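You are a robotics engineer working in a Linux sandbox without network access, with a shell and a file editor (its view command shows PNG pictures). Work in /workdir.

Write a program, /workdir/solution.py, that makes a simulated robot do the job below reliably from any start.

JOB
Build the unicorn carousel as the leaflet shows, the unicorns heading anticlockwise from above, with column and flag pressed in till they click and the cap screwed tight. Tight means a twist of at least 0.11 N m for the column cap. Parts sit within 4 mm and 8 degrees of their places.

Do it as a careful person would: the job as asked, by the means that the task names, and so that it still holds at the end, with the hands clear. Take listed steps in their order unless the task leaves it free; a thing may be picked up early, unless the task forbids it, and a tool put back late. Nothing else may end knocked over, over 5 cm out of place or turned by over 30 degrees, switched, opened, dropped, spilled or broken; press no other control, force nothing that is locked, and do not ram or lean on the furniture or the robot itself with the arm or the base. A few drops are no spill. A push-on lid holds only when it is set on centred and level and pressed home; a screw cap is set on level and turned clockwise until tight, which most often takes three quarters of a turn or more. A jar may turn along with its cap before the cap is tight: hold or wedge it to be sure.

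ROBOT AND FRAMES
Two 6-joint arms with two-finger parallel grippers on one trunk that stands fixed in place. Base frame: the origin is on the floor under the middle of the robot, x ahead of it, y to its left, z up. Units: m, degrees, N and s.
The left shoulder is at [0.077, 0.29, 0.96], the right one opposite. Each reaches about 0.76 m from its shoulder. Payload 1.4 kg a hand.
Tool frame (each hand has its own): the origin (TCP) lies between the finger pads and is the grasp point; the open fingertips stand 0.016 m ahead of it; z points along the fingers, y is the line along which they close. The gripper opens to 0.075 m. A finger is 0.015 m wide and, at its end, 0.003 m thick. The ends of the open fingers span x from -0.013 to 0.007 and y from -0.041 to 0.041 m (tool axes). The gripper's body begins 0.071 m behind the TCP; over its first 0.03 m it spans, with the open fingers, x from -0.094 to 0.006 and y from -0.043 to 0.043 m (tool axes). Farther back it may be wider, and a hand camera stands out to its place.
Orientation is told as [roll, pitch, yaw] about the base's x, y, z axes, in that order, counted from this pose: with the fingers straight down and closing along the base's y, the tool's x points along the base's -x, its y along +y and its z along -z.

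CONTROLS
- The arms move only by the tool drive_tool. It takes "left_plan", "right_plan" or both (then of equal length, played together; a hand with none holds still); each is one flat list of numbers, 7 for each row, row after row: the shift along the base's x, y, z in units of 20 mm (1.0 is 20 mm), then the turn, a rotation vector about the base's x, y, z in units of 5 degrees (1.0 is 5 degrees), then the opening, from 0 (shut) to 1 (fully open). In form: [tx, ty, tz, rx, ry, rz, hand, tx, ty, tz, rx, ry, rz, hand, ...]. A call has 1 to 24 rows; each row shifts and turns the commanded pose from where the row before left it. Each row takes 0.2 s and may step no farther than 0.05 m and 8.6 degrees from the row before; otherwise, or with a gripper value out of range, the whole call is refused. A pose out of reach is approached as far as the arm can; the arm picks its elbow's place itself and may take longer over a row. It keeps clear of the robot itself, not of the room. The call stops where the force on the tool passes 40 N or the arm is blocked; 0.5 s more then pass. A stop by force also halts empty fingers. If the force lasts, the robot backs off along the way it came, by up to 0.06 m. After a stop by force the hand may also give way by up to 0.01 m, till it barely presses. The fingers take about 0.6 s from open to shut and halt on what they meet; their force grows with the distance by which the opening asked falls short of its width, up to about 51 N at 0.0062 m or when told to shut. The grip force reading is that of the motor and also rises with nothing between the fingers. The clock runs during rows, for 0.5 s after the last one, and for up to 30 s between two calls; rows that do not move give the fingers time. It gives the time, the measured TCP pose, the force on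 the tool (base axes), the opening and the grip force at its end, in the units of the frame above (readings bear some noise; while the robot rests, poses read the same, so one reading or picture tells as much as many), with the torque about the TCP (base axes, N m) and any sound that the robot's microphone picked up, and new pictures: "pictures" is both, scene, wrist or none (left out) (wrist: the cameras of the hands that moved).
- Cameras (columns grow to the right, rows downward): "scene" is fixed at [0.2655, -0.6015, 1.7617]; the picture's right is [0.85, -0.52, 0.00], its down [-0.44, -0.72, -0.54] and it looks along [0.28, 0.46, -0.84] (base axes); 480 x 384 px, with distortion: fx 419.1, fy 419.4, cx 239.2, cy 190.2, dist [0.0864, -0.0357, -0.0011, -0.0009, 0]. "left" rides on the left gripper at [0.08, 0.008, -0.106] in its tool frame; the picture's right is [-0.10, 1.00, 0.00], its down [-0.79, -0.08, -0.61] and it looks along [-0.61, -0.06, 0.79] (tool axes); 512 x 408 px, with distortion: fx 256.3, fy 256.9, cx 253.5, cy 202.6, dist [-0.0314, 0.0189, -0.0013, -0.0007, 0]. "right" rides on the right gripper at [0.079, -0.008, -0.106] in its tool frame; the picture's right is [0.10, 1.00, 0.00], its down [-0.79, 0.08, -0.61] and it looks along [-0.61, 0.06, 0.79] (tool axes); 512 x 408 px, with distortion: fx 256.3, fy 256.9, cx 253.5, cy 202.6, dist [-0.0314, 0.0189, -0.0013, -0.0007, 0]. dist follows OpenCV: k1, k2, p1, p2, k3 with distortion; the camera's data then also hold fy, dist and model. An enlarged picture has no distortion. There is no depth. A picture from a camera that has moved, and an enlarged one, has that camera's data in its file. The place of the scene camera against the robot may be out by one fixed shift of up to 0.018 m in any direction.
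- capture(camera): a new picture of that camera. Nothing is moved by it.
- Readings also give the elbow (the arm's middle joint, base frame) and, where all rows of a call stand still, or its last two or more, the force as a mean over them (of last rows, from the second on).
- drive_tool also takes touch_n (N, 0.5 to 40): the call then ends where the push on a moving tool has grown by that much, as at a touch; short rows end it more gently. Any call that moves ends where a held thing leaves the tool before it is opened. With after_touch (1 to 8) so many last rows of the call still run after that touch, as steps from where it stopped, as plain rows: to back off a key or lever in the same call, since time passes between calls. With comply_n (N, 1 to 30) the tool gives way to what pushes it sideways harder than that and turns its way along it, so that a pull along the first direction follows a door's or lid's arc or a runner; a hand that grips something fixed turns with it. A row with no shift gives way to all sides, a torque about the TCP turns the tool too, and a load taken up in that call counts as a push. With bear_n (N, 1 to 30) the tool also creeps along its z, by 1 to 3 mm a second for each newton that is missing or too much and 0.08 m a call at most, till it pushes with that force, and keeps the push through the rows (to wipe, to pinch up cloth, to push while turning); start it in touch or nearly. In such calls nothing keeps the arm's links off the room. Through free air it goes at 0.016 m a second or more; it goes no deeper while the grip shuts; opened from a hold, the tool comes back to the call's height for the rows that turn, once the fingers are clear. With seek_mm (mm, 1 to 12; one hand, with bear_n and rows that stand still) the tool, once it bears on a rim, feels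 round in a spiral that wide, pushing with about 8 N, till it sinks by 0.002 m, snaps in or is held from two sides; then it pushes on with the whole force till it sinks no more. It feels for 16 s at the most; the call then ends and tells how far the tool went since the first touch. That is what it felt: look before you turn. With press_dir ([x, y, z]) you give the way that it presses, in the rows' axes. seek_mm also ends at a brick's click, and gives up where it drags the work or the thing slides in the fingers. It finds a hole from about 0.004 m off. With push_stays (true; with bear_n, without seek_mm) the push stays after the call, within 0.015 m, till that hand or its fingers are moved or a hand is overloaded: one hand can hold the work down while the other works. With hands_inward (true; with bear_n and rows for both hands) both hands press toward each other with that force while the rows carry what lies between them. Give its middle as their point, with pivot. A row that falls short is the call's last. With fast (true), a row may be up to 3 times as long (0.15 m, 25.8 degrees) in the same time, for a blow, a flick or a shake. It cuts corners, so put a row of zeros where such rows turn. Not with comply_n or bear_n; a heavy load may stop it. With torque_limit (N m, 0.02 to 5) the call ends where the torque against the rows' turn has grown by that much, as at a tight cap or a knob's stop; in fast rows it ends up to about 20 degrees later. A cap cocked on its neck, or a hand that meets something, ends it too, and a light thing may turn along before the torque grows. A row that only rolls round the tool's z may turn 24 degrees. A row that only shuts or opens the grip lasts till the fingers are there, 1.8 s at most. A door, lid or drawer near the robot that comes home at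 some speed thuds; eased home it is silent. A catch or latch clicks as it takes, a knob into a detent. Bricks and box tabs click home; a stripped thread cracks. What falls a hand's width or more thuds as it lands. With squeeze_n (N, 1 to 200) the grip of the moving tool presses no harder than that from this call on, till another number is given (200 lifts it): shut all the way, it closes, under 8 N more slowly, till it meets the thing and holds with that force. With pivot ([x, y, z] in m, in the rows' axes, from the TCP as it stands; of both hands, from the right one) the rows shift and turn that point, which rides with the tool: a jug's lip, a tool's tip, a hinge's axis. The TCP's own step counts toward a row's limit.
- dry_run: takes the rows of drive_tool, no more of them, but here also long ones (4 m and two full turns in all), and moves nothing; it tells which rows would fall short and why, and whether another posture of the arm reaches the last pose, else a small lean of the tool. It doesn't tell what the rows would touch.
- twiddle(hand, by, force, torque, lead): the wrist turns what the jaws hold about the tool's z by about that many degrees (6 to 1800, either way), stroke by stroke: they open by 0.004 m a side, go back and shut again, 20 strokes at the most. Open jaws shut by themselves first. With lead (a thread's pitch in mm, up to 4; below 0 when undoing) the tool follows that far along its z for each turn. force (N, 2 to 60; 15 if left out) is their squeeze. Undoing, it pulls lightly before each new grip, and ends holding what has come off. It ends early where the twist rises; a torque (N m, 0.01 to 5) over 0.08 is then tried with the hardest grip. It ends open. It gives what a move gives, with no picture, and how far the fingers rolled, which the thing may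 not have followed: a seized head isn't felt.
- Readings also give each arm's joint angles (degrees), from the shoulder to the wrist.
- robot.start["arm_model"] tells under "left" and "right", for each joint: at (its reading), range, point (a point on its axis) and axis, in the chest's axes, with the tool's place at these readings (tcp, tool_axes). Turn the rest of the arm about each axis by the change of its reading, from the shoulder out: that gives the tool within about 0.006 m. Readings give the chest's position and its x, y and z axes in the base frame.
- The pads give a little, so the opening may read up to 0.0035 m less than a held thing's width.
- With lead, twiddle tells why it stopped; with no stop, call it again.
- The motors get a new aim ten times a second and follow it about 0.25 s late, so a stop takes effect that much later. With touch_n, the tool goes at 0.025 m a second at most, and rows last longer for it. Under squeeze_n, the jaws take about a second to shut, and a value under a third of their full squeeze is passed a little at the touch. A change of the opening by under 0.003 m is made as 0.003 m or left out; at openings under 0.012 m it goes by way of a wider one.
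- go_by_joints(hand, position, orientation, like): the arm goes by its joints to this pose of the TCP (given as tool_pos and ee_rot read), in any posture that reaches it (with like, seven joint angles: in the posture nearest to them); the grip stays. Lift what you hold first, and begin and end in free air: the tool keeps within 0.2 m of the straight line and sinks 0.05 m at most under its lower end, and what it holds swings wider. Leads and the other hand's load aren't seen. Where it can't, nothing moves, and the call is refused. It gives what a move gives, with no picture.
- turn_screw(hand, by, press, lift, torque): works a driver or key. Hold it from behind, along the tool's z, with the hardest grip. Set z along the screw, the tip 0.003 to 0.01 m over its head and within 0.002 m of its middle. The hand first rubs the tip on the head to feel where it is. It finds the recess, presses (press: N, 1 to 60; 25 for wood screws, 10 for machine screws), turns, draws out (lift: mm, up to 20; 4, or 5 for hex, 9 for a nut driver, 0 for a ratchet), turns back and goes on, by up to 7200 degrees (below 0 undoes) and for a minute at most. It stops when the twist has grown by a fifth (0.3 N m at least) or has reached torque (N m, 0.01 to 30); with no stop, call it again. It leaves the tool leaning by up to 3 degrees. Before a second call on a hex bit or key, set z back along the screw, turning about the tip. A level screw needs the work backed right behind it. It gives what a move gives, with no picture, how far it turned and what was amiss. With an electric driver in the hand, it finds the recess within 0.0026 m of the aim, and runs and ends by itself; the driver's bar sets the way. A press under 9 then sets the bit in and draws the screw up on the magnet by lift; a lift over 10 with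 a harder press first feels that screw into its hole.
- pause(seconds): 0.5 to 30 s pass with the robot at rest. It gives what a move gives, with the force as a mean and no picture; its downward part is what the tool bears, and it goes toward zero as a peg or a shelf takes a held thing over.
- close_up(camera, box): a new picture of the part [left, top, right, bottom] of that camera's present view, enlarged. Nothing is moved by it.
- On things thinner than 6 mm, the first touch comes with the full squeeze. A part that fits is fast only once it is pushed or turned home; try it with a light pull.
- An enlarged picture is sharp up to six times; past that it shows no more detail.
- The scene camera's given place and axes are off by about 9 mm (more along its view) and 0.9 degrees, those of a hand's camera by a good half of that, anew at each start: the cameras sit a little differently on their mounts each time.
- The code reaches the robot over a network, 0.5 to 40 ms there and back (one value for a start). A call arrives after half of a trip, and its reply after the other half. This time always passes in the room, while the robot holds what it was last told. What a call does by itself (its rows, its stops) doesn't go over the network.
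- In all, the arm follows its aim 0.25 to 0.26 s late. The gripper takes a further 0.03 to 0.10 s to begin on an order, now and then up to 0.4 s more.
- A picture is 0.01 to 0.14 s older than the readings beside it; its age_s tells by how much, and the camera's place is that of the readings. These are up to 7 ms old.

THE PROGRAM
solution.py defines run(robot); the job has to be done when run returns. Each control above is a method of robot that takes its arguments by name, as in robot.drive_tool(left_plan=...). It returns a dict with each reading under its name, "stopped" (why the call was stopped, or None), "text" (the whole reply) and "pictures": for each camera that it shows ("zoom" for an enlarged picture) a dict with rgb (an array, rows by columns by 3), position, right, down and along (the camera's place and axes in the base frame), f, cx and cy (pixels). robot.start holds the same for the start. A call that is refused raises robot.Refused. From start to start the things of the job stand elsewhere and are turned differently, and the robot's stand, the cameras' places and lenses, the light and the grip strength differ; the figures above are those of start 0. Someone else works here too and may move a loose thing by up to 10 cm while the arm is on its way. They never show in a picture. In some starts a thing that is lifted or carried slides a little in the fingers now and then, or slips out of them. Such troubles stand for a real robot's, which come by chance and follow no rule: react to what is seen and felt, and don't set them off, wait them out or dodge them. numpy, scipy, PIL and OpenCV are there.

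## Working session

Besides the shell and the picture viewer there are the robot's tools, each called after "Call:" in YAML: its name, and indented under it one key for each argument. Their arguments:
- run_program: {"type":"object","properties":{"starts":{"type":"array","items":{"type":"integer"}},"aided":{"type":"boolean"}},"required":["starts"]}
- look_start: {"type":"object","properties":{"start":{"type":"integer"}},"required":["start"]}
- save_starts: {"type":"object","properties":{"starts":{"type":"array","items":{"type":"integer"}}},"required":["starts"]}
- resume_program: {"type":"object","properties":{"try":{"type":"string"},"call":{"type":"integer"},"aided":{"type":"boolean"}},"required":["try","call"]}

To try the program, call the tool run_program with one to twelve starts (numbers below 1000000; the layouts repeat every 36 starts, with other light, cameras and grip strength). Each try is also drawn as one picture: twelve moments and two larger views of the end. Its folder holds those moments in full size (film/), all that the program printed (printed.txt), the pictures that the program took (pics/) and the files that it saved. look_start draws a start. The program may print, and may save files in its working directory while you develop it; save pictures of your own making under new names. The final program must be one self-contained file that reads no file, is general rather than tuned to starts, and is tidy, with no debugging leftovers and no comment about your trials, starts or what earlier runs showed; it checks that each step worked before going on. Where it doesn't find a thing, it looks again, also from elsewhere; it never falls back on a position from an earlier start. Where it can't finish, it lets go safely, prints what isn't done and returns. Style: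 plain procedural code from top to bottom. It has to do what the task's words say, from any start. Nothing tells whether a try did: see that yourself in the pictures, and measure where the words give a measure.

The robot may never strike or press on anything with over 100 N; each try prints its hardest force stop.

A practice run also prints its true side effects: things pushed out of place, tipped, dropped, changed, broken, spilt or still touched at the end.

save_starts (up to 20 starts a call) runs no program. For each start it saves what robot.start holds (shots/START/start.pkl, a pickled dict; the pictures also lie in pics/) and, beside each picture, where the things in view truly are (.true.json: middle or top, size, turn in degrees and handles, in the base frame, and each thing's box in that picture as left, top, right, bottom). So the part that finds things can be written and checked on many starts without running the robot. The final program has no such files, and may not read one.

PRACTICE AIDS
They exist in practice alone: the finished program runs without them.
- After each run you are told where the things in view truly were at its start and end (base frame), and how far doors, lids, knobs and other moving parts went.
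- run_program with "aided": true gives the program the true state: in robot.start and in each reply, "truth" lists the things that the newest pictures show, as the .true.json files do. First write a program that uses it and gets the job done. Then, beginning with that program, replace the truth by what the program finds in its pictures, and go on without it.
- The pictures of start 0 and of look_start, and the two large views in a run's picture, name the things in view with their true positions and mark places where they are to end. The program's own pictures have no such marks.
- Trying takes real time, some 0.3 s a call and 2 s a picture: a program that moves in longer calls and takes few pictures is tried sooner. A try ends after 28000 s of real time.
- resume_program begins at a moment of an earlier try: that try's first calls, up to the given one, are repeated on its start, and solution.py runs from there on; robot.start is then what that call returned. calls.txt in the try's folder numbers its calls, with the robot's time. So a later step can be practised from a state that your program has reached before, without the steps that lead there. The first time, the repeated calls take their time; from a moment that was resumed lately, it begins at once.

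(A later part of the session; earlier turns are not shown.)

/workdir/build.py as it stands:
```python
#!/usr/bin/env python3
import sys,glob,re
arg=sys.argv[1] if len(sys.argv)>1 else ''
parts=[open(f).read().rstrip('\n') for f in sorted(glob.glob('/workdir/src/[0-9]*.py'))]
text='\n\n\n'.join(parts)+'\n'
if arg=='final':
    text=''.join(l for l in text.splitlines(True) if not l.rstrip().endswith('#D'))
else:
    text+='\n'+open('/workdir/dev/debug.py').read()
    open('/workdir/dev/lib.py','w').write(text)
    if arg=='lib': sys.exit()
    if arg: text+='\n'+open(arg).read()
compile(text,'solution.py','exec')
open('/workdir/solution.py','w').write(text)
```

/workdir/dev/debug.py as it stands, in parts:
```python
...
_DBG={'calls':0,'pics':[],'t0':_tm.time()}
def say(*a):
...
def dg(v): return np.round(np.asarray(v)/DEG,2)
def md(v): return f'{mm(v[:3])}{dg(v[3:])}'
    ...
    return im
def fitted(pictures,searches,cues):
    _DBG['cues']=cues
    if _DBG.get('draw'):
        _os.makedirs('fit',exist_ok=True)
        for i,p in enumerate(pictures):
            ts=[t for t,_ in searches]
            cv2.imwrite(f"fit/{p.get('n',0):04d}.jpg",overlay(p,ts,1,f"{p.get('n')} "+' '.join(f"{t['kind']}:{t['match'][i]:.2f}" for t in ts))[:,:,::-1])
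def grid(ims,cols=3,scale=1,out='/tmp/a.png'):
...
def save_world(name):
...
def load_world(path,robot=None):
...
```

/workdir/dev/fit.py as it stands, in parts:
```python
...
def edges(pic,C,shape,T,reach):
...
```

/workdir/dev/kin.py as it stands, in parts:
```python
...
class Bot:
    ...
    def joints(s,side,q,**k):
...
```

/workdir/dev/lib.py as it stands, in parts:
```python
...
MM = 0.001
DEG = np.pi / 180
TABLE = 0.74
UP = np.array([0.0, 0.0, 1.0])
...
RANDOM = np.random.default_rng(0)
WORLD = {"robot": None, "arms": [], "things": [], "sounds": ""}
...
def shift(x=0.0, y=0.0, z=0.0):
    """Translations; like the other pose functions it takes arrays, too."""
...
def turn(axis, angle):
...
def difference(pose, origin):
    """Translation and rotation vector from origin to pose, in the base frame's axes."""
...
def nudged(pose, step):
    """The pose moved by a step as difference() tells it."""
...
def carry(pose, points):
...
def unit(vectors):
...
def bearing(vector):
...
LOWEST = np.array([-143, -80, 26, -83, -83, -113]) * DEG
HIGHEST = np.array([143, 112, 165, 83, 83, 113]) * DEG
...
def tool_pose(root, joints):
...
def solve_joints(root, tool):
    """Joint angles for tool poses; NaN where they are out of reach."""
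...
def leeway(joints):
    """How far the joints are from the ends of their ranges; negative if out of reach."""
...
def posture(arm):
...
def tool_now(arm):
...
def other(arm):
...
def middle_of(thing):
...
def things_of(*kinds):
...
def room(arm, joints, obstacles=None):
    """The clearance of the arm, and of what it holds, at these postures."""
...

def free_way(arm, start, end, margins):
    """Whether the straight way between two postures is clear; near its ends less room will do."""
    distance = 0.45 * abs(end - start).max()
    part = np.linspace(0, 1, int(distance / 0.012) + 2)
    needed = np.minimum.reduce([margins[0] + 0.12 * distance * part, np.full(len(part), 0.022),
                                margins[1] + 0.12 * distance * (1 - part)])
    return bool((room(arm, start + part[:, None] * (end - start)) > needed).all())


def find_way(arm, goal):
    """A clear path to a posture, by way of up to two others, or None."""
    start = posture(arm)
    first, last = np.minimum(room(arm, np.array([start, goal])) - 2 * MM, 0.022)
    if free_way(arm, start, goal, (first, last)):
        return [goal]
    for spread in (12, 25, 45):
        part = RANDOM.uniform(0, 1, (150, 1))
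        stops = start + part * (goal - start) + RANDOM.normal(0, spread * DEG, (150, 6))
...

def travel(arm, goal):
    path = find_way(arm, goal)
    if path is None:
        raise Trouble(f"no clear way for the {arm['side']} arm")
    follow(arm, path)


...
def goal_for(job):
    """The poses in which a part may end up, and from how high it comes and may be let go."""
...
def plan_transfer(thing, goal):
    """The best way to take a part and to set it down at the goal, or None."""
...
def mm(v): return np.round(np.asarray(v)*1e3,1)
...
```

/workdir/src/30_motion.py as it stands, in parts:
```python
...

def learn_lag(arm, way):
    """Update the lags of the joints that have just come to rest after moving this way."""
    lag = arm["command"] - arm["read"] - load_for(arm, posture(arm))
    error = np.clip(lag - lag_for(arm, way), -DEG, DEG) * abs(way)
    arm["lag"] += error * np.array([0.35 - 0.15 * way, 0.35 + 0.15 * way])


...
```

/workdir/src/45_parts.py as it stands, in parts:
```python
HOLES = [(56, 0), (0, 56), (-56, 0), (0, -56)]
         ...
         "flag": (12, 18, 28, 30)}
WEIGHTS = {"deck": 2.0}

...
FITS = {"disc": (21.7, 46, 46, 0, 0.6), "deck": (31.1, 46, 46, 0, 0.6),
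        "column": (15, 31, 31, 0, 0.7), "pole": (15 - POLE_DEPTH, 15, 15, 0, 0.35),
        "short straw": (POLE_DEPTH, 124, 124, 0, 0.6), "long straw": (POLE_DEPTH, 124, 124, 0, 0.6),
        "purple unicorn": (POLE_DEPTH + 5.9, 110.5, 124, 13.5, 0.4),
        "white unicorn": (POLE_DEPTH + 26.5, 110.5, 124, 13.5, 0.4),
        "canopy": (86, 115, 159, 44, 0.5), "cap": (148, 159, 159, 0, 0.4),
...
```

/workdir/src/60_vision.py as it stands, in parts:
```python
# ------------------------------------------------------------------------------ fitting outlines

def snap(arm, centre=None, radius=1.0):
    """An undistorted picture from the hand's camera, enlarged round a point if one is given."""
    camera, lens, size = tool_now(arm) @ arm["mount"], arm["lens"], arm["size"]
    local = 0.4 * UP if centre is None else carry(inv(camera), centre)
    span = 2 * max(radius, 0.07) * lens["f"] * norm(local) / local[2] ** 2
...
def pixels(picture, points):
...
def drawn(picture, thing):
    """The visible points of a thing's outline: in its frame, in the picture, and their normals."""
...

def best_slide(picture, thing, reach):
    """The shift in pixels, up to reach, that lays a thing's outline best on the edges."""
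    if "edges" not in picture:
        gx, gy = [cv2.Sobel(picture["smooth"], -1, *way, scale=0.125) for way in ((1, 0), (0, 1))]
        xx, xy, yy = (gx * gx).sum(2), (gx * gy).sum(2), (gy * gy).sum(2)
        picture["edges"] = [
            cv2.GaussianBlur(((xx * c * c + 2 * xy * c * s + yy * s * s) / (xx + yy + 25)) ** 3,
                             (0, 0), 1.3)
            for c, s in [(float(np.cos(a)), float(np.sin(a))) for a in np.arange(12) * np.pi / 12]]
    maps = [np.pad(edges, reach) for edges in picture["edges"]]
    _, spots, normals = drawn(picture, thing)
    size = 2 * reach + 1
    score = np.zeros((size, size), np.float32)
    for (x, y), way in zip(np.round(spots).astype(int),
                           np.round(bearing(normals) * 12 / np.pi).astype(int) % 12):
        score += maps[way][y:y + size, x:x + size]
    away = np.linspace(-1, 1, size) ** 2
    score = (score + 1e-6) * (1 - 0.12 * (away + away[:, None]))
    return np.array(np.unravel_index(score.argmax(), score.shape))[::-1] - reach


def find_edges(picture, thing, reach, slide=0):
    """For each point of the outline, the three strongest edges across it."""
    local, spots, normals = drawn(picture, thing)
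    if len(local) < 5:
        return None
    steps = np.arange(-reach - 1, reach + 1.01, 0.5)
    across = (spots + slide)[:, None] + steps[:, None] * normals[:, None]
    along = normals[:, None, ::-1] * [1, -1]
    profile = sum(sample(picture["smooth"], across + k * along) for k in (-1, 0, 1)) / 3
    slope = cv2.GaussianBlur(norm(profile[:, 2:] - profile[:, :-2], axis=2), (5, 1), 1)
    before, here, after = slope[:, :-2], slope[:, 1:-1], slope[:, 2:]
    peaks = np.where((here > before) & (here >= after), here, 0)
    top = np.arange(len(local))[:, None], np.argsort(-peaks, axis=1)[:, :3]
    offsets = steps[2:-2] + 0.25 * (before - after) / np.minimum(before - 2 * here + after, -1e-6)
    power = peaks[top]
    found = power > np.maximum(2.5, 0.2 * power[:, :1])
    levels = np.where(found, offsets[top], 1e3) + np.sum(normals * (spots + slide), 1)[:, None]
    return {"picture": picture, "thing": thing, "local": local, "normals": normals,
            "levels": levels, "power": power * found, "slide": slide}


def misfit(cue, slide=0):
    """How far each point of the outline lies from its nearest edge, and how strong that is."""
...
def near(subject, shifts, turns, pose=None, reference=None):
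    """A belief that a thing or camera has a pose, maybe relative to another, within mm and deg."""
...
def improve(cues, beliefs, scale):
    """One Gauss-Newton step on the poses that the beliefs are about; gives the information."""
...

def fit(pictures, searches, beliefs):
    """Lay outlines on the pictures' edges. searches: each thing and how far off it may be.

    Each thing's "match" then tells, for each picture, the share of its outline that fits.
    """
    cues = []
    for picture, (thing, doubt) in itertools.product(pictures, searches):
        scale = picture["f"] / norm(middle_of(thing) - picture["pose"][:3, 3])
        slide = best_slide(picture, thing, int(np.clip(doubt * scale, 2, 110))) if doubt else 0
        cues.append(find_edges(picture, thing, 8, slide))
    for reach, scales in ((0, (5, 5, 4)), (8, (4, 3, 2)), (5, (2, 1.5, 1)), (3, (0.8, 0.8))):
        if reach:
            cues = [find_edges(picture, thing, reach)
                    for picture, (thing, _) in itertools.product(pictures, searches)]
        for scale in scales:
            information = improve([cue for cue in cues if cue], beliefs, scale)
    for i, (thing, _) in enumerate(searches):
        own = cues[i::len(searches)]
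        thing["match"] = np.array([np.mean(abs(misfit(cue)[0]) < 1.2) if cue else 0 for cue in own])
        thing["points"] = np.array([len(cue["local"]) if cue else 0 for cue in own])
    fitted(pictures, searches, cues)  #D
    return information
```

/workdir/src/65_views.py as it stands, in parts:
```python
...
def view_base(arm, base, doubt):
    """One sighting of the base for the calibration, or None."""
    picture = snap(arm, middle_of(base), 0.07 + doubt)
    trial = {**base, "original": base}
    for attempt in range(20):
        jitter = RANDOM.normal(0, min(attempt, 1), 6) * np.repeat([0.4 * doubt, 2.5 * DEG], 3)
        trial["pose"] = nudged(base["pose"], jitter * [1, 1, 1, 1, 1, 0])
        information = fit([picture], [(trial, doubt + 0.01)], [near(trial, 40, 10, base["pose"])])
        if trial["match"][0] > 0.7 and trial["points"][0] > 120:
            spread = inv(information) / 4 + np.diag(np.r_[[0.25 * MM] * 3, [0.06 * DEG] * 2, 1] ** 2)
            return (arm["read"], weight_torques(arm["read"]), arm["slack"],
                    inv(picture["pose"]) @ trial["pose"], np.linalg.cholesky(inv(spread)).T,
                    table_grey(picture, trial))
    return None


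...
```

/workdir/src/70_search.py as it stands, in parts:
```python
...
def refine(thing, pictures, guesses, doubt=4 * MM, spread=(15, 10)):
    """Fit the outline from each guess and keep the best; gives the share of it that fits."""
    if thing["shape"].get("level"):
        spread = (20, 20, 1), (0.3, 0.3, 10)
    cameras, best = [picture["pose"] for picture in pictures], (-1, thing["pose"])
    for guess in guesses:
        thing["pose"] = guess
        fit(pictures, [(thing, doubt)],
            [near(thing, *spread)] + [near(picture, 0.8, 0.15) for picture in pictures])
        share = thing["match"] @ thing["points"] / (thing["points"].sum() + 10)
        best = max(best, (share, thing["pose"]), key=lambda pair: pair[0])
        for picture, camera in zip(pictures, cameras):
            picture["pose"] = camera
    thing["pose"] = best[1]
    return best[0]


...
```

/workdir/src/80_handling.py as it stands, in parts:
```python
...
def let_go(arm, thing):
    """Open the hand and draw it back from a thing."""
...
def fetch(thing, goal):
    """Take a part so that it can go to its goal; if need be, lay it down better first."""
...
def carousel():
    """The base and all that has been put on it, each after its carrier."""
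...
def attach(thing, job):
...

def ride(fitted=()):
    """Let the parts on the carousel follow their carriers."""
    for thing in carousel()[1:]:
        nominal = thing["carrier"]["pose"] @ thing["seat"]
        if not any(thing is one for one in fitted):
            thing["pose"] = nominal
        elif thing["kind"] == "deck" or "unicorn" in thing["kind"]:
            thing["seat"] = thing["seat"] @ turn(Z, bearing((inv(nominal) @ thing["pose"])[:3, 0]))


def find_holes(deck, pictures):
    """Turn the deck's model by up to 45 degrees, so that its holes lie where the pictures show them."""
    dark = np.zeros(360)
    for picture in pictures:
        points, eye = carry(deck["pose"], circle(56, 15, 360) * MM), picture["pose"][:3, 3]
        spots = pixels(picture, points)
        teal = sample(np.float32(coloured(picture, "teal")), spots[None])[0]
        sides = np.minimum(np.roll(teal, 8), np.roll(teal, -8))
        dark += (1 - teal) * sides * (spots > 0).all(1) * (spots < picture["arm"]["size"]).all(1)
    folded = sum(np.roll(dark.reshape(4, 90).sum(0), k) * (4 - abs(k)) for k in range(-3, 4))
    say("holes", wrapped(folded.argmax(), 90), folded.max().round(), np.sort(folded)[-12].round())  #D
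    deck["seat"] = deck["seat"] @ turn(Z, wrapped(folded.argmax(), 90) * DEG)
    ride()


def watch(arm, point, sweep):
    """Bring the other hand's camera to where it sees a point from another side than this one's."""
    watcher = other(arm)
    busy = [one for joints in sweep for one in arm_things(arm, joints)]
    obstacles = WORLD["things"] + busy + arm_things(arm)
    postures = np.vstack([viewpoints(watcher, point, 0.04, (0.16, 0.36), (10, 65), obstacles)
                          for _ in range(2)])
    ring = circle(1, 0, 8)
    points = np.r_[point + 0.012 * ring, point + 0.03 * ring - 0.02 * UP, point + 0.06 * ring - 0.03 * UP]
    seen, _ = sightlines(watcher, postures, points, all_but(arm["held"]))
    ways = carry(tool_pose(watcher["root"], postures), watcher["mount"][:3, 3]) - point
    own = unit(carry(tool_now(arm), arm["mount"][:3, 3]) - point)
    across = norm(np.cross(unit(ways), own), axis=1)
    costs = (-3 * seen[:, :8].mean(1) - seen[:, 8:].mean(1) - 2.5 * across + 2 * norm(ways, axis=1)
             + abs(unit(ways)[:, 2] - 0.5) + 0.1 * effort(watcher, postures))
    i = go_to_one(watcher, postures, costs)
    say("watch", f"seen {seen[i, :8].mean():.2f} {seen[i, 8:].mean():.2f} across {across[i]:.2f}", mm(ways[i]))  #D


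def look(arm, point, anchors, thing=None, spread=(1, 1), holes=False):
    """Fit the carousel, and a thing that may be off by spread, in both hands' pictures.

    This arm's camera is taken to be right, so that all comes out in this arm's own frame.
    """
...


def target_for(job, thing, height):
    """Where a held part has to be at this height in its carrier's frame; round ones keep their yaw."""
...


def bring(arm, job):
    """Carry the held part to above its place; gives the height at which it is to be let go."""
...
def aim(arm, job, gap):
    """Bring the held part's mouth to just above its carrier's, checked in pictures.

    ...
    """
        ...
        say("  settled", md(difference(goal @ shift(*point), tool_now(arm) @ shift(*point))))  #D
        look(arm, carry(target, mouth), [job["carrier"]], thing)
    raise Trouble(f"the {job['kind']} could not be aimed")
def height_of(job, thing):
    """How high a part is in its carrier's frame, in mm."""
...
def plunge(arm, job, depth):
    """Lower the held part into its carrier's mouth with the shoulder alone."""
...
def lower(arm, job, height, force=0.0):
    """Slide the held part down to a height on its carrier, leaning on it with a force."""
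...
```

```bash
cd /workdir && ls pics | head -30; ls runs/002_start0 runs/003_start0 runs/004_start0 runs/010_start0 runs/011_start0 | head -80; cat dev/rect.py dev/fits.py dev/sv.py
```

```text
runs/002_start0:
calls.txt
film
film.png
leaf.png
leaf1.png
leaf2.png
leaf3.png
leaf4.png
mid.png
pics
printed.txt
solution.py
tray1.png
tray2.png

runs/003_start0:
calls.txt
film
film.png
pics
printed.txt
solution.py

runs/004_start0:
calls.txt
film
film.png
log.pkl
pics
printed.txt
solution.py

runs/010_start0:
calls.txt
film
film.png
log.pkl
pics
printed.txt
solution.py

runs/011_start0:
calls.txt
film
film.png
pics
printed.txt
solution.py
from fit import *
def rect(p,C,T,ax,lo,hi,s=4,off=0,step=10):
    # ax=(i,j): object axes shown right, up; lo,hi in mm
    a=np.arange(lo[0],hi[0],1/s);b=np.arange(hi[1],lo[1],-1/s);A,Bb=np.meshgrid(a,b)
    P=np.full(A.shape+(3,),float(off));P[...,ax[0]]=A;P[...,ax[1]]=Bb
    u=project(p,xf(T,P.reshape(-1,3)*MM),C).reshape(A.shape+(2,));im=sample(p['rgb'],u)
    im=(255*(im/255)**.6).astype(np.uint8);ov=im.copy()
    for x in range(int(np.ceil(lo[0]/step))*step,int(hi[0]),step):
        X=int((x-lo[0])*s);cv2.line(ov,(X,0),(X,im.shape[0]),(255,255,0) if x%(5*step)==0 else (0,255,255),1)
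        if x%(2*step)==0: cv2.putText(im,str(x),(X+2,12),0,.4,(255,0,0),1)
    for y in range(int(np.ceil(lo[1]/step))*step,int(hi[1]),step):
        Y=int((hi[1]-y)*s);cv2.line(ov,(0,Y),(im.shape[1],Y),(255,255,0) if y%(5*step)==0 else (0,255,255),1)
        if y%(2*step)==0: cv2.putText(im,str(y),(2,Y-2),0,.4,(255,0,0),1)
    return cv2.addWeighted(im,.75,ov,.25,0)
import sys,glob,cv2,numpy as np,os
from lib import grid
# usage: fits.py cols scale run:n,n,... (n = call number; takes the last fit picture at or before n; n* takes the last two)
ims=[]
for a in sys.argv[3:]:
    r,ns=a.split(':');d=glob.glob(f'/workdir/runs/{r}*')[0];F=sorted(glob.glob(d+'/fit/*.jpg'));N=[int(os.path.basename(f)[:4]) for f in F]
    for n in ns.split(','):
        k=max(i for i,x in enumerate(N) if x<=int(n.rstrip('*')))
        ims+=[cv2.imread(f)[:,:,::-1] for f in F[k-n.count('*'):k+1]]
grid(ims,int(sys.argv[1]),float(sys.argv[2]))
from lib import *
def world(r):
    D=load(f'../runs/{r}/survey.pkl');WORLD['arms']=D['arms'];WORLD['things']=[];new_thing('stand',np.eye(4));new_thing('walls',shift(*D['base'][:2,3],TABLE));base=new_thing('base',D['base']);base['sure']=True
    for a in D['arms']:
        if 'grey' not in a: a['grey']=np.median([table_grey(fat(p),base) for p in D['cal'] if p['side']==a['side']],0).astype(np.float32)
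    return [fat(p) for p in D['pics']]
PAL=dict(wood=(120,80,40),white=(255,255,255),purple=(160,60,255),teal=(0,220,200),blue=(0,80,255),red=(255,0,0),orange=(255,130,0),gold=(255,255,0),pink=(255,120,200))
def classes(p):
    im=np.zeros_like(p['rgb'])
    for k,c in PAL.items(): im[coloured(p,k)]=c
    return im[::-1,::-1]
```

View /workdir/runs/002_start0/leaf.png

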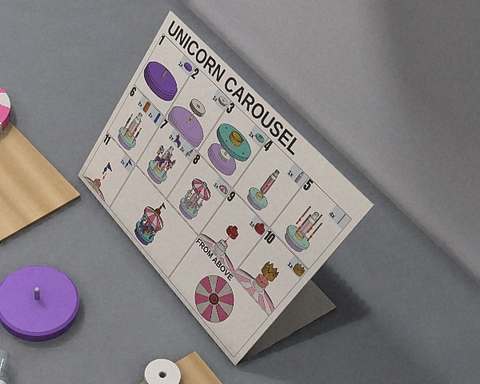

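View /workdir/runs/002_start0/leaf4.png

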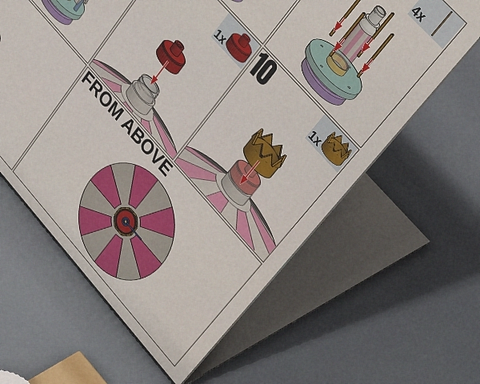

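```bash
cd /workdir && python3 - <<'E'
import re
def sub(f,a,b,n=1):
    s=open(f).read(); assert s.count(a)>=1,(f,a); open(f,'w').write(s.replace(a,b) if n==0 else s.replace(a,b,n))
# vision: group slides
s=open('src/60_vision.py').read()
i=s.index('def best_slide'); j=s.index('def find_edges')
s=s[:i]+'''def edge_scores(picture, things, reach):
    """How well the things' outlines lie on the picture's edges, for shifts up to reach pixels."""
    if "edges" not in picture:
        gx, gy = [cv2.Sobel(picture["smooth"], -1, *way, scale=0.125) for way in ((1, 0), (0, 1))]
        xx, xy, yy = (gx * gx).sum(2), (gx * gy).sum(2), (gy * gy).sum(2)
        picture["edges"] = [np.pad(cv2.GaussianBlur(
            ((xx * c * c + 2 * xy * c * s + yy * s * s) / (xx + yy + 25)) ** 3, (0, 0), 1.3), SLIDE)
            for c, s in [(float(np.cos(a)), float(np.sin(a))) for a in np.arange(12) * np.pi / 12]]
    size = 2 * reach + 1
    scores = np.full((size, size), 1e-6, np.float32)
    for thing in things:
        _, spots, normals = drawn(picture, thing)
        for (x, y), way in zip(np.round(spots).astype(int) + SLIDE - reach,
                               np.round(bearing(normals) * 12 / np.pi).astype(int) % 12):
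            scores += picture["edges"][way][y:y + size, x:x + size]
    return scores


def best_slide(picture, things, doubt):
    """The shift in pixels that lays the outlines of things, which may be off by doubt, best."""
    scale = picture["f"] / norm(middle_of(things[-1]) - picture["pose"][:3, 3])
    reach = int(np.clip(doubt * scale, 2, SLIDE))
    away = np.linspace(-1, 1, 2 * reach + 1) ** 2
    scores = edge_scores(picture, things, reach) * (1 - 0.12 * (away + away[:, None]))
    return np.array(np.unravel_index(scores.argmax(), scores.shape))[::-1] - reach


'''+s[j:]
i=s.index('def fit(')
s=s[:i]+'''def fit(pictures, searches, beliefs):
    """Lay outlines on the pictures' edges. searches: groups of things and how far off each may be.

    Each thing's "match" then tells, for each picture, the share of its outline that fits.
    """
    things, cues = [thing for group, _ in searches for thing in group], []
    for picture, (group, doubt) in itertools.product(pictures, searches):
        slide = best_slide(picture, group, doubt) if doubt else 0
        cues += [find_edges(picture, thing, 8, slide) for thing in group]
    for reach, scales in ((0, (5, 5, 4)), (8, (4, 3, 2)), (5, (2, 1.5, 1)), (3, (0.8, 0.8))):
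        if reach:
            cues = [find_edges(picture, thing, reach) for picture in pictures for thing in things]
        for scale in scales:
            information = improve([cue for cue in cues if cue], beliefs, scale)
    for i, thing in enumerate(things):
        own = cues[i::len(things)]
        thing["match"] = np.array([np.mean(abs(misfit(cue)[0]) < 1.2) if cue else 0 for cue in own])
        thing["points"] = np.array([len(cue["local"]) if cue else 0 for cue in own])
    fitted(pictures, things, cues)  #D
    return information


def share_of(things, which=slice(None)):
    """The share of these things' outlines that lay on edges in some pictures of the last fit."""
    return (sum(np.sum((thing["match"] * thing["points"])[which]) for thing in things)
            / (sum(np.sum(thing["points"][which]) for thing in things) + 10))
'''
s=s.replace('''fitting outlines

def snap''','''fitting outlines

SLIDE = 110


def snap''')
open('src/60_vision.py','w').write(s)
sub('src/65_views.py','[(trial, doubt + 0.01)]','[([trial], doubt + 0.01)]')
sub('src/70_search.py','[(thing, doubt)],','[([thing], doubt)],')
sub('src/70_search.py','''        share = thing["match"] @ thing["points"] / (thing["points"].sum() + 10)
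        best = max(best, (share, thing["pose"]), key=lambda pair: pair[0])''','''        best = max(best, (share_of([thing]), thing["pose"]), key=lambda pair: pair[0])''')
sub('dev/debug.py','def fitted(pictures,searches,cues):','def fitted(pictures,ts,cues):')
sub('dev/debug.py','''            ts=[t for t,_ in searches]
''','')
sub('dev/debug.py','''f"{t['kind']}:{t['match'][i]:.2f}" for t in ts''','''f"{t['kind'][:3]}{t['match'][i]*100:.0f}" for t in ts''')
sub('src/45_parts.py','"column": (15, 31, 31, 0, 0.7)','"column": (18, 33, 34, 0, 0.7)')
sub('src/45_parts.py','WEIGHTS = {"deck": 2.0}','WEIGHTS = {"deck": 2.0, "column": 0.7}')
# look
s=open('src/80_handling.py').read()
i=s.index('def find_holes'); j=s.index('def watch')
s=s[:i]+'''def spin_model(angle):
    deck = things_of("deck")[0]
    deck["seat"] = deck["seat"] @ turn(Z, angle)
    ride()


def find_spin(pictures, span):
    """Turn the deck's model by up to span degrees till its holes and riders fit the pictures."""
    riders = [thing for thing in carousel() if thing["kind"] in ("deck", "pole") or "straw" in thing["kind"]]
    angles, scores = np.arange(-span, span, 1.5) * DEG, []
    for angle in angles:
        spin_model(angle)
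        scores.append(sum(edge_scores(picture, riders, 1).max() for picture in pictures))
        spin_model(-angle)
    say("spin found", dg(angles[np.argmax(scores)]), np.round(np.sort(scores)[[-1, -2, -5, 0]]))  #D
    spin_model(angles[np.argmax(scores)])


'''+s[j:]
i=s.index('def look('); j=s.index('def target_for')
s=s[:i]+'''def look(arm, point, thing=None, spread=(1, 1), span=0):
    """Fit the carousel, and a thing that may be off by spread, in both hands' pictures.

    The other arm's picture finds the carousel. Then this arm's camera is taken to be right, so
    that all comes out in this arm's own frame. The deck may have spun by span degrees.
    """
    pictures = [snap(one, point, 0.095) for one in (arm, other(arm))]
    base, *built = anchors = carousel()
    seats = [near(one, *LOOSENESS.get(one["kind"], (0.25, 0.5)), one["seat"], one["carrier"])
             for one in built]
    before, camera = base["pose"], pictures[1]["pose"]  #D
    for chosen, doubt, beliefs in ((pictures[1:], 8, []), (pictures, 3, [near(pictures[1], 2, 0.4)])):
        beliefs += seats + [near(base, (doubt, doubt, 1.5), (0.4, 0.4, 0.1),
                                 shift(*base["pose"][:2, 3], TABLE))]
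        fit(chosen, [(anchors, doubt * MM)], beliefs)
        if span and chosen is not pictures:
            find_spin(chosen, span)
            seats[:] = [(*seat[:2], seat[0]["seat"], seat[3]) for seat in seats]
    if thing:
        was = thing["pose"]  #D
        fit(pictures, [(anchors, 0), ([thing], 2.5 * spread[0] * MM)], beliefs + [near(thing, *spread)])
        if thing is arm["held"]:
            arm["grip"] = inv(tool_now(arm)) @ thing["pose"]
        say("look", thing["kind"], thing["match"], thing["points"], md(difference(thing["pose"], was)))  #D
    for one in built:
        if one["kind"] == "deck":
            one["seat"] = one["seat"] @ turn(Z, bearing((inv(base["pose"] @ one["seat"]) @ one["pose"])[:3, 0]))
    say("  anchors", f"{share_of(anchors, 0):.2f} {share_of(anchors, 1):.2f}", sum(one["points"] for one in anchors), "base", md(difference(base["pose"], before)), "cam", md(difference(pictures[1]["pose"], camera)))  #D
    return pictures


'''+s[j:]
s=s.replace('look(arm, carry(target, mouth), [job["carrier"]], thing)','look(arm, carry(target, mouth), thing)')
i=s.index('def ride('); j=s.index('def spin_model')
s=s[:i]+'''def ride():
    """Put the models of the carousel's parts on their seats."""
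    for thing in carousel()[1:]:
        thing["pose"] = thing["carrier"]["pose"] @ thing["seat"]


'''+s[j:]
open('src/80_handling.py','w').write(s)
s=open('src/45_parts.py').read()
s+='''
# By how many mm and degrees parts may stand off their seats.
LOOSENESS = {"deck": (0.25, (0.6, 0.6, 3)), "pole": (0.25, (1.2, 1.2, 0.1)),
             "purple unicorn": (0.4, (2, 2, 5)), "white unicorn": (0.4, (2, 2, 5))}
'''
open('src/45_parts.py','w').write(s)
E
cat > dev/t_x.py <<'E'
def desc(pl):
    if pl is None: return None
    a=pl['arm'];h=pl['hold'];z=h[:3,2];x=h[:3,0]
    return f"{a['side'][0]} c{pl['cost']:.2f} al {np.arctan2(-x[2],-z[2])/DEG:.0f} z {h[2,3]/MM:.0f} op {pl['opening']/MM:.0f}"
def run(robot):
    load_world('/workdir/runs/023_start5/w_column.pkl',robot);_DBG['draw']=1
    base=things_of('base')[0];deck=things_of('deck')[0];things_of('column')[0]['seat'][2,3]=.018;ride()
    try:
        kind='pole';arm=WORLD['arms'][1]
        look(arm,carry(deck['pose'],.04*UP),span=45)
        for k in range(2):
            job=dict(kind=kind,carrier=deck,seat=shift(*np.array(HOLES[k])*MM,FITS[kind][0]*MM)@turn(Z,90*DEG*(k+1)))
            th=[t for t in things_of(kind) if not t['placed']][0]
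            say(desc(plan_transfer(th,goal_for(job))))
            arm=fetch(th,goal_for(job));drop=bring(arm,job);say(arm['side'],dg(posture(arm)))
            P=lambda:carry(deck['pose']@job['seat'],.04*UP)
            look(arm,P(),th,(3,3))
            aim(arm,job,3*MM);plunge(arm,job,3)
            for h in (6,3,0,-3):
                lower(arm,job,h,1);look(arm,P(),th,(1,2));say('height',height_of(job,th))
            lower(arm,job,height_of(job,th),0)
            let_go(arm,th)
            look(arm,P()+.04*UP,th,(2,2));say('height',height_of(job,th),md(difference(th['pose'],deck['pose']@job['seat'])))
            attach(th,job);save_world('w_'+kind+str(k))
    except Trouble as e: print('TROUBLE',e)
E
./build.py dev/t_x.py
```

```text
(no output)
```

Call:
resume_program:
  try: "023_start5"
  call: 277

```text
start 5: the program ran to its end; ended at 609 s after 5 calls; force stops 0; side effects: none; picture: runs/024_start5/film.png
truly, at the start (base frame, m): carousel base middle [0.47, -0.022, 0.763], turned -72.0 degrees; bearing disc middle [0.449, -0.552, 0.745], turned 178.0 degrees; carousel deck middle [0.598, -0.414, 0.764], turned 131.0 degrees; carousel pole middle [0.427, -0.277, 0.811], turned -90.0 degrees; long straw middle [0.625, -0.027, 0.76], turned -78.0 degrees; foam unicorn middle [0.382, 0.332, 0.779], turned 175.0 degrees; carousel pole middle [0.427, -0.327, 0.811], turned -90.0 degrees; short straw middle [0.625, -0.132, 0.749], turned 160.0 degrees; foam unicorn middle [0.377, 0.282, 0.779], turned 175.0 degrees; carousel pole middle [0.427, -0.377, 0.811], turned -90.0 degrees; long straw middle [0.437, -0.454, 0.769], turned 39.0 degrees; foam unicorn middle [0.372, 0.232, 0.779], turned 175.0 degrees; carousel pole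 middle [0.427, -0.427, 0.811], turned -90.0 degrees; short straw middle [0.401, -0.173, 0.749], turned -17.0 degrees; foam unicorn middle [0.367, 0.182, 0.779], turned 175.0 degrees; striped canopy middle [0.582, 0.334, 0.774], turned -23.0 degrees
truly, at the end (base frame, m): carousel base middle [0.47, -0.022, 0.763], turned -72.0 degrees; carousel deck middle [0.47, -0.022, 0.787], turned 107.0 degrees; carousel pole middle [0.427, -0.277, 0.811], turned -90.0 degrees; long straw middle [0.625, -0.027, 0.76], turned -78.0 degrees; foam unicorn middle [0.382, 0.332, 0.779], turned 175.0 degrees; carousel pole middle [0.427, -0.327, 0.811], turned -90.0 degrees; short straw middle [0.625, -0.132, 0.749], turned 160.0 degrees; foam unicorn middle [0.377, 0.282, 0.779], turned 175.0 degrees; carousel pole middle [0.427, -0.377, 0.811], turned -90.0 degrees; long straw middle [0.437, -0.454, 0.769], turned 39.0 degrees; foam unicorn middle [0.372, 0.232, 0.779], turned 175.0 degrees; carousel pole middle [0.427, -0.427, 0.811], turned -90.0 degrees; short straw middle [0.401, -0.173, 0.749], turned -17.0 degrees; foam unicorn middle [0.367, 0.182, 0.779], turned 175.0 degrees; striped canopy middle [0.582, 0.334, 0.774], turned -23.0 degrees; roof crown middle [0.516, -0.146, 0.752], turned -143.0 degrees
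TROUBLE no clear way for the right arm
```

```bash
cd /workdir && ./lg; ls runs/024_start5/fit; ./py fits.py 2 1 024:4*
```

```text
[2|597] spin found 0.0 [173. 171. 150. 145.]
[2|597]   anchors 0.45 0.89 [135 382] base [-3.7 -3.3  3.1][-0.07  0.05 -0.  ] cam [ 3.8  1.7 -0.1][-0.14 -0.11  0.55]
[2|597] r c0.16 al 53 z 116 op 22
0001.jpg
0002.jpg
```

View /tmp/a.png

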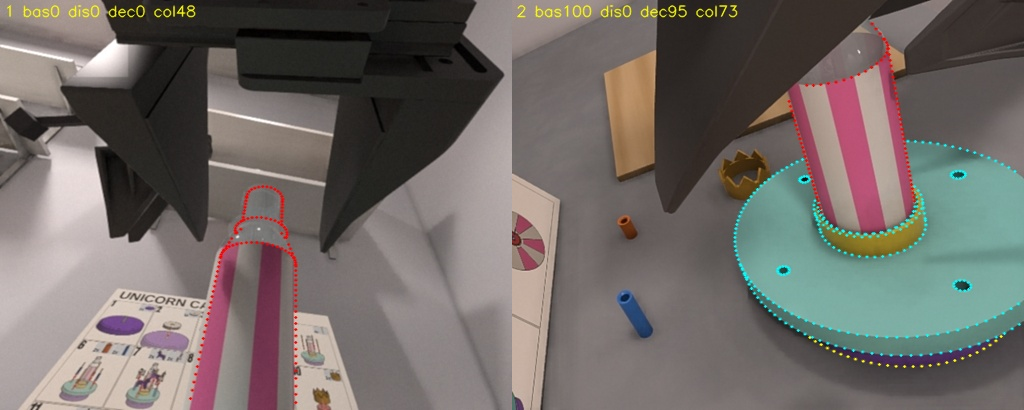

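```bash
cd /workdir && python3 - <<'E'
s=open('src/50_room.py').read()
i=s.index('def find_way'); j=s.index('def travel')
s=s[:i]+'''def escape(arm, joints):
    """Small steps that lead from a posture in a tight spot out into the open."""
    path, gap = [joints], room(arm, joints[None])[0]
    for _ in range(20):
        if gap > 0.026:
            break
        tool = tool_pose(arm["root"], path[-1])
        size = np.clip(gap, 5 * MM, 0.015) * np.repeat([1, 2], 3)
        steps = np.r_[np.c_[RANDOM.normal(0, 1, (60, 3)), np.zeros((60, 3))], RANDOM.normal(0, 1, (60, 6))]
        options = solve_joints(arm["root"], np.array([nudged(tool, step) for step in unit(steps) * size]))
        options = options[leeway(options) > min(leeway(path[-1]), 0)]
        rooms = np.r_[room(arm, options), gap]
        if rooms.argmax() < len(options):
            path, gap = path + [options[rooms.argmax()]], rooms.max()
    return path


def join_up(arm, start, goal):
    """The postures, two at most, by way of which a clear path leads to the goal, or None."""
    first, last = np.minimum(room(arm, np.array([start, goal])) - 2 * MM, 0.022)
    if free_way(arm, start, goal, (first, last)):
        return []
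    for spread in (12, 25, 45):
        part = RANDOM.uniform(0, 1, (150, 1))
        stops = start + part * (goal - start) + RANDOM.normal(0, spread * DEG, (150, 6))
        for end, rows in ((start, stops[:30]), (goal, stops[30:60])):
            rise = shift(*RANDOM.uniform((-0.08, -0.04, 0), (0.03, 0.04, 0.16), (30, 3)).T)
            rows[:] = solve_joints(arm["root"], rise @ tool_pose(arm["root"], end))
        stops = stops[leeway(stops) > 0]
        stops = stops[room(arm, stops) > 0.028]
        outward, onward = norm(stops - start, axis=1), norm(stops - goal, axis=1)
        starts, ends = [], []
        for i in np.argsort(outward + onward)[:45]:
            leaves = free_way(arm, start, stops[i], (first, 1))
            arrives = free_way(arm, stops[i], goal, (1, last))
            if leaves and arrives:
                return [stops[i]]
            starts += [i] * leaves
            ends += [i] * arrives
        pairs = sorted(itertools.product(starts, ends), key=lambda pair: outward[pair[0]]
                       + norm(stops[pair[0]] - stops[pair[1]]) + onward[pair[1]])
        for i, j in pairs[:30]:
            if free_way(arm, stops[i], stops[j], (1, 1)):
                return [stops[i], stops[j]]
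    return None


def find_way(arm, goal):
    """A clear path to a posture, or None."""
    away, back = escape(arm, posture(arm)), escape(arm, goal)
    between = join_up(arm, away[-1], back[-1])
    return None if between is None else away[1:] + between + back[::-1]


'''+s[j:]
open('src/50_room.py','w').write(s)
E
./build.py dev/t_x.py; cat > dev/o3.py <<'E'
from lib import *
import time,lib
lib.say=print
load_world('/workdir/runs/023_start5/w_column.pkl');things_of('column')[0]['seat'][2,3]=.018;ride()
arm=WORLD['arms'][1];print(dg(posture(arm)),mm(room(arm,posture(arm)[None])))
for t in WORLD['things']:
    g=room(arm,posture(arm)[None],[t])[0]
    if g<.03: print(t['kind'],mm(g))
t=time.time();p=np.array(escape(arm,posture(arm)));print(time.time()-t,dg(p),mm(room(arm,p)))
park_=np.array([-15,-15,90,75,0,0])*DEG
t=time.time();print(dg(np.array(find_way(arm,park_))),time.time()-t)
E
./py o3.py
```

```text
[ 54.57  41.9  123.66 -77.84  64.07  -1.32] [15.9]
stand 29.2
column 15.9
0.018597841262817383 [[ 54.57  41.9  123.66 -77.84  64.07  -1.32]
 [ 56.74  41.32 124.14 -77.93  66.24  -1.54]] [15.9 29.5]
[[ 56.78  41.92 123.82 -78.22  66.27  -1.54]
 [ 50.27  13.5  120.49 -45.96  59.77  -0.98]
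 [-15.   -15.    90.    75.     0.     0.  ]] 0.24445819854736328
```

```bash
cd /workdir && python3 - <<'E'
s=open('src/50_room.py').read()
i=s.index('def join_up'); j=s.index('def find_way')
old=s[i:j]
open('dev/old_join.py','w').write(old.replace('def join_up','def old_join'))
s=s[:i]+'''def join_up(arm, start, goal):
    """A clear path between two postures in the open, or None: paths grow from both ends."""
    if free_way(arm, start, goal):
        return [start, goal]
    grown = [[start]], [[goal]]
    for number, spread in enumerate(np.repeat([10, 20, 35, 20, 45, 20, 45], 2) * DEG):
        own, far = grown[number % 2], grown[1 - number % 2]
        tips, aims = [np.array([path[-1] for path in paths]) for paths in (own, far)]
        stops = RANDOM.choice(tips, 120)
        rise = shift(*RANDOM.uniform((-0.08, -0.05, 0), (0.03, 0.05, 0.16), (30, 3)).T)
        stops[:30] = solve_joints(arm["root"], rise @ tool_pose(arm["root"], stops[:30]))
        stops[30:] += (RANDOM.uniform(0, 0.7, (90, 1)) * (RANDOM.choice(aims, 90) - stops[30:])
                       + RANDOM.normal(0, spread, (90, 6)))
        stops = stops[leeway(stops) > 0]
        stops = stops[room(arm, stops) > 0.028]
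        for stop in sorted(stops, key=lambda stop: norm(stop - start) + norm(stop - goal))[:24]:
            path = own[norm(tips - stop, axis=1).argmin()]
            if free_way(arm, path[-1], stop):
                own.append(path + [stop])
                for i in norm(aims - stop, axis=1).argsort()[:2]:
                    if free_way(arm, stop, aims[i]):
                        return (own[-1] + far[i][::-1])[::1 - 2 * (number % 2)]
    return None


'''+s[j:]
i=s.index('def free_way'); j=s.index('def escape')
s=s[:i]+'''def free_way(arm, start, end):
    """Whether the straight way between two postures is clear; near tight ends less room will do."""
    distance = 0.45 * abs(end - start).max()
    part = np.linspace(0, 1, int(distance / 0.012) + 2)
    rooms = room(arm, start + part[:, None] * (end - start))
    needed = np.minimum(rooms[0] + 0.12 * distance * part, rooms[-1] + 0.12 * distance * (1 - part))
    return bool((rooms > np.minimum(needed - 2 * MM, 0.022)).all())


'''+s[j:]
i=s.index('def find_way'); j=s.index('def travel')
s=s[:i]+'''def find_way(arm, goal):
    """A clear path to a posture, or None."""
    away, back = escape(arm, posture(arm)), escape(arm, goal)
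    between = join_up(arm, away[-1], back[-1])
    if between is None:
        return None
    path = away[:-1] + between + back[::-1][1:]
    for i in range(len(path) - 2, 0, -1):
        if free_way(arm, path[i - 1], path[i + 1]):
            del path[i]
    return path[1:]


'''+s[j:]
open('src/50_room.py','w').write(s)
E
./build.py dev/t_x.py; cat > dev/o3.py <<'E'
from lib import *
import time,lib
lib.say=print
load_world('/workdir/runs/023_start5/w_column.pkl');things_of('column')[0]['seat'][2,3]=.018;ride()
arm=WORLD['arms'][1];a=WORLD['arms'][0];a['read']=np.array([15,-15,90,75,0,0])*DEG
J=RANDOM.uniform(LOWEST,HIGHEST,(200000,6));T=tool_pose(arm['root'],J)
J=J[(T[:,2,3]<.95)&(T[:,2,3]>.745)&(T[:,0,3]>.3)&(abs(T[:,2,1])<.3)&(T[:,2,2]<0)][:3000];g=room(arm,J);J=J[(g>.005)&(g<.03)];print(len(J))
R=[]
for k in range(100):
    arm['read']=J[2*k];t=time.time();p=find_way(arm,J[2*k+1])
    R.append((p is not None,time.time()-t,len(p or []),norm(np.diff(np.vstack([posture(arm)]+p),axis=0),axis=1).sum()/norm(J[2*k]-J[2*k+1]) if p else 1))
R=np.array(R);print(R.mean(0),R.max(0))
E
./py o3.py
```

```text
673
[1.   0.2  2.48 1.11] [1.   0.84 5.   1.56]
```

Call:
resume_program:
  try: "023_start5"
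  call: 277

```text
start 5: the program ran to its end; ended at 720 s after 64 calls; force stops 0; side effects: merry pole3 is still touched; picture: runs/025_start5/film.png
truly, at the start (base frame, m): carousel base middle [0.47, -0.022, 0.763], turned -72.0 degrees; bearing disc middle [0.449, -0.552, 0.745], turned 178.0 degrees; carousel deck middle [0.598, -0.414, 0.764], turned 131.0 degrees; carousel pole middle [0.427, -0.277, 0.811], turned -90.0 degrees; long straw middle [0.625, -0.027, 0.76], turned -78.0 degrees; foam unicorn middle [0.382, 0.332, 0.779], turned 175.0 degrees; carousel pole middle [0.427, -0.327, 0.811], turned -90.0 degrees; short straw middle [0.625, -0.132, 0.749], turned 160.0 degrees; foam unicorn middle [0.377, 0.282, 0.779], turned 175.0 degrees; carousel pole middle [0.427, -0.377, 0.811], turned -90.0 degrees; long straw middle [0.437, -0.454, 0.769], turned 39.0 degrees; foam unicorn middle [0.372, 0.232, 0.779], turned 175.0 degrees; carousel pole middle [0.427, -0.427, 0.811], turned -90.0 degrees; short straw middle [0.401, -0.173, 0.749], turned -17.0 degrees; foam unicorn middle [0.367, 0.182, 0.779], turned 175.0 degrees; striped canopy middle [0.582, 0.334, 0.774], turned -23.0 degrees
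truly, at the end (base frame, m): carousel base middle [0.47, -0.022, 0.763], turned -72.0 degrees; carousel deck middle [0.47, -0.022, 0.787], turned 107.0 degrees; carousel pole middle [0.427, -0.277, 0.811], turned -90.0 degrees; long straw middle [0.625, -0.027, 0.76], turned -78.0 degrees; foam unicorn middle [0.382, 0.332, 0.779], turned 175.0 degrees; carousel pole middle [0.427, -0.327, 0.811], turned -90.0 degrees; short straw middle [0.625, -0.132, 0.749], turned 160.0 degrees; foam unicorn middle [0.377, 0.282, 0.779], turned 175.0 degrees; carousel pole middle [0.427, -0.377, 0.811], turned -90.0 degrees; foam unicorn middle [0.372, 0.232, 0.779], turned 175.0 degrees; carousel pole middle [0.487, -0.079, 0.853], turned -61.0 degrees; short straw middle [0.401, -0.173, 0.749], turned -17.0 degrees; foam unicorn middle [0.367, 0.182, 0.779], turned 175.0 degrees; striped canopy middle [0.582, 0.334, 0.774], turned -23.0 degrees; roof crown middle [0.516, -0.146, 0.752], turned -143.0 degrees; striped column middle [0.47, -0.022, 0.869], turned -149.0 degrees
TROUBLE the pole could not be aimed
```

```bash
cd /workdir && ./lg; ls runs/025_start5/fit; ./py fits.py 2 1 025:22*,64*
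```

```text
[2|597] spin found 0.0 [175. 174. 153. 147.]
[2|597]   anchors 0.41 0.89 [135 382] base [-3.8 -3.4  3. ][-0.07  0.05 -0.  ] cam [ 3.7  1.7 -0.2][-0.15 -0.1   0.54]
[2|597] r c0.16 al 53 z 116 op 22
[8|618] gap -1.9
[8|618] take pole right share 0.85 [-0.9  0.1  0.4][0.2 1.4 0. ]
[10|622]   at [ 2. -2.  1.][-0.3  -0.39 -0.08]
[11|624]   settled [-0.4  0.1  0.1][-0.04  0.22  0.15]
[12|626]   width 5.0 18.0 [-0.4 -0.   0.1][-0.24  0.12  0.46]
[13|629]   lifted [-1.2  0.5 -1.6][ 0.05  0.25 -0.01] [ 0.01 -1.37 -0.77  0.32 -0.31  0.55] [-0.6   0.3  -2.9  -0.1  -0.09  0.01]
[16|640] watch seen 1.00 0.19 across 1.00 [118.9 258.3 183.4]
[16|640] right [ 19.89  31.26  85.27  31.01 -30.46 -36.49]
[18|640] look pole [0.96 0.95] [67 61] [-0.6 -0.4  0.2][-0.58  0.23  0.01]
[18|640]   anchors 0.82 0.87 [238 256] base [-7.2  0.1 -0.9][-0.   0.1 -0. ] cam [ 0.4  0.3 -2.7][-0.19  0.36 -0.08]
[18|640] aim 0 [ -5.8  -4.5 -14.1][ 0.06 -0.09  0.01]
[22|649]   settled [0.  0.1 1. ][-0.06 -1.    1.08]
[24|649] look pole [0.96 0.97] [67 65] [-0.1  0.2 -0.3][-0.04  0.15  0.  ]
[24|649]   anchors 0.85 0.90 [251 243] base [ 0.3 -0.4 -0.1][-0.    0.03  0.  ] cam [ 1.2  0.1 -2.6][-0.24  0.29 -0.13]
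[24|649] aim 1 [ 0.6 -0.6  1.1][-0.11 -1.07  0.01]
[32|667]   settled [-0.6 -0.8  0.6][-0.12 -0.81 -0.1 ]
[34|667] look pole [0.97 0.92] [67 66] [ 0.   0.1 -0.1][-0.06  0.05  0.  ]
[34|667]   anchors 0.86 0.90 [249 239] base [ 0.   0.3 -0.1][0.01 0.   0.  ] cam [ 0.9  0.1 -2.7][-0.24  0.28 -0.14]
[34|667] aim 2 [-0.6 -0.6  0.5][-0.03 -0.86  0.01]
[42|684]   settled [-0.1 -0.3  0.4][-0.06 -1.22  0.71]
[44|684] look pole [0.97 0.94] [67 67] [ 0.1  0.  -0.1][-0.1  -0.03  0.  ]
[44|684]   anchors 0.83 0.91 [247 233] base [-0.5 -0.2 -0.4][-0.01  0.01  0.  ] cam [ 0.3 -0.  -3.1][-0.26  0.26 -0.11]
[44|684] aim 3 [-0.5 -0.5  0.1][ 0.01 -1.19  0.01]
[52|702]   settled [ 0.1 -0.7  0.4][-0.17 -1.72  0.76]
[54|702] look pole [0.97 0.96] [67 67] [ 0.4  0.9 -0.5][-0.27  0.07  0.01]
[54|702]   anchors 0.85 0.91 [250 227] base [ 0.2 -0.5  0.5][-0.03 -0.01 -0.  ] cam [ 0.6 -0.5 -3.1][-0.32  0.28 -0.18]
[54|702] aim 4 [-0.2 -2.1  1.6][-0.03 -1.82  0.02]
[62|720]   settled [ 0.7 -0.2  1. ][ 0.42 -1.64 -0.7 ]
[64|720] look pole [0.97 0.94] [67 67] [-0.1 -0.   0.2][ 0.02  0.05 -0.  ]
[64|720]   anchors 0.85 0.91 [252 230] base [ 0.2  0.6 -0.4][0.03 0.01 0.  ] cam [ 0.7 -0.4 -3.2][-0.28  0.23 -0.2 ]
0001.jpg
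0002.jpg
0008.jpg
0017.jpg
0018.jpg
0023.jpg
0024.jpg
0033.jpg
0034.jpg
0043.jpg
0044.jpg
0053.jpg
0054.jpg
0063.jpg
0064.jpg
```

View /tmp/a.png

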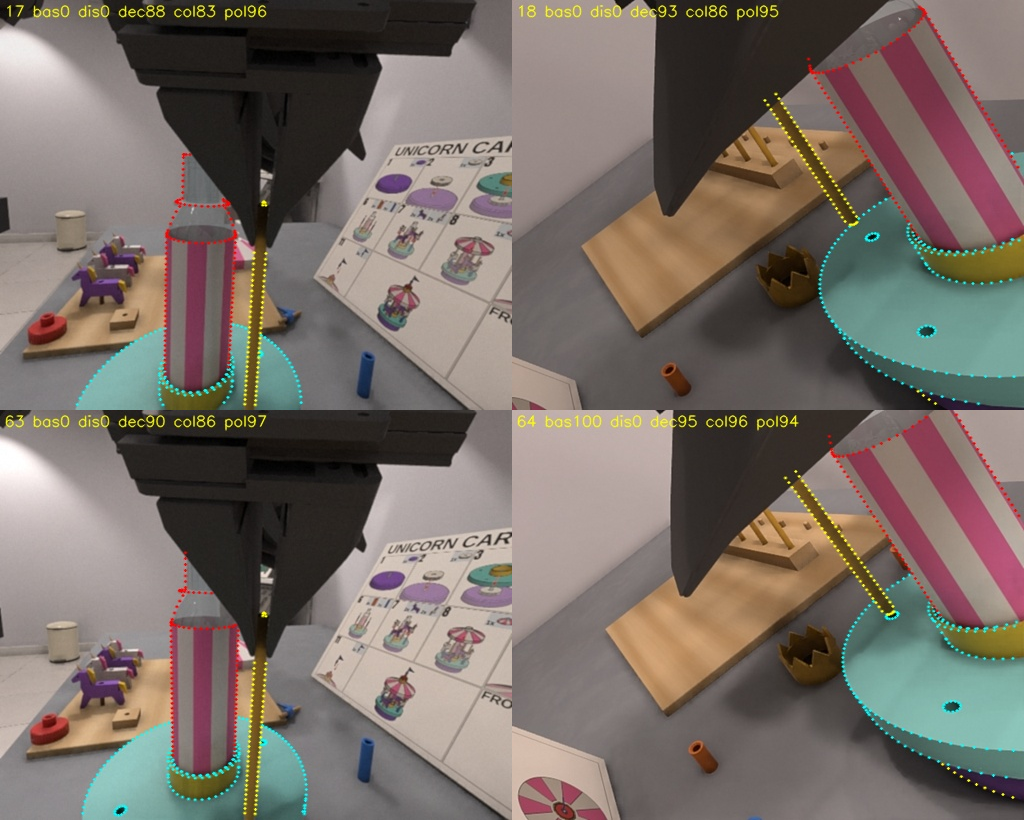

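```bash
cd /workdir && python3 - <<'E'
s=open('src/30_motion.py').read()
s=s.replace('''        learn_lag(arm, way)


def set_jaws''','''        if _DBG.get("settle"): say("    e", md(error * tolerance), "want", dg(change), "miss", dg(posture(arm) - joints - change), "lag", dg(arm["command"] - arm["read"]))  #D
        learn_lag(arm, way)


def set_jaws''')
open('src/30_motion.py','w').write(s)
E
sed -i "s/_DBG\['draw'\]=1/_DBG['draw']=1;_DBG['settle']=1/" dev/t_x.py; ./build.py dev/t_x.py
```

```text
(no output)
```

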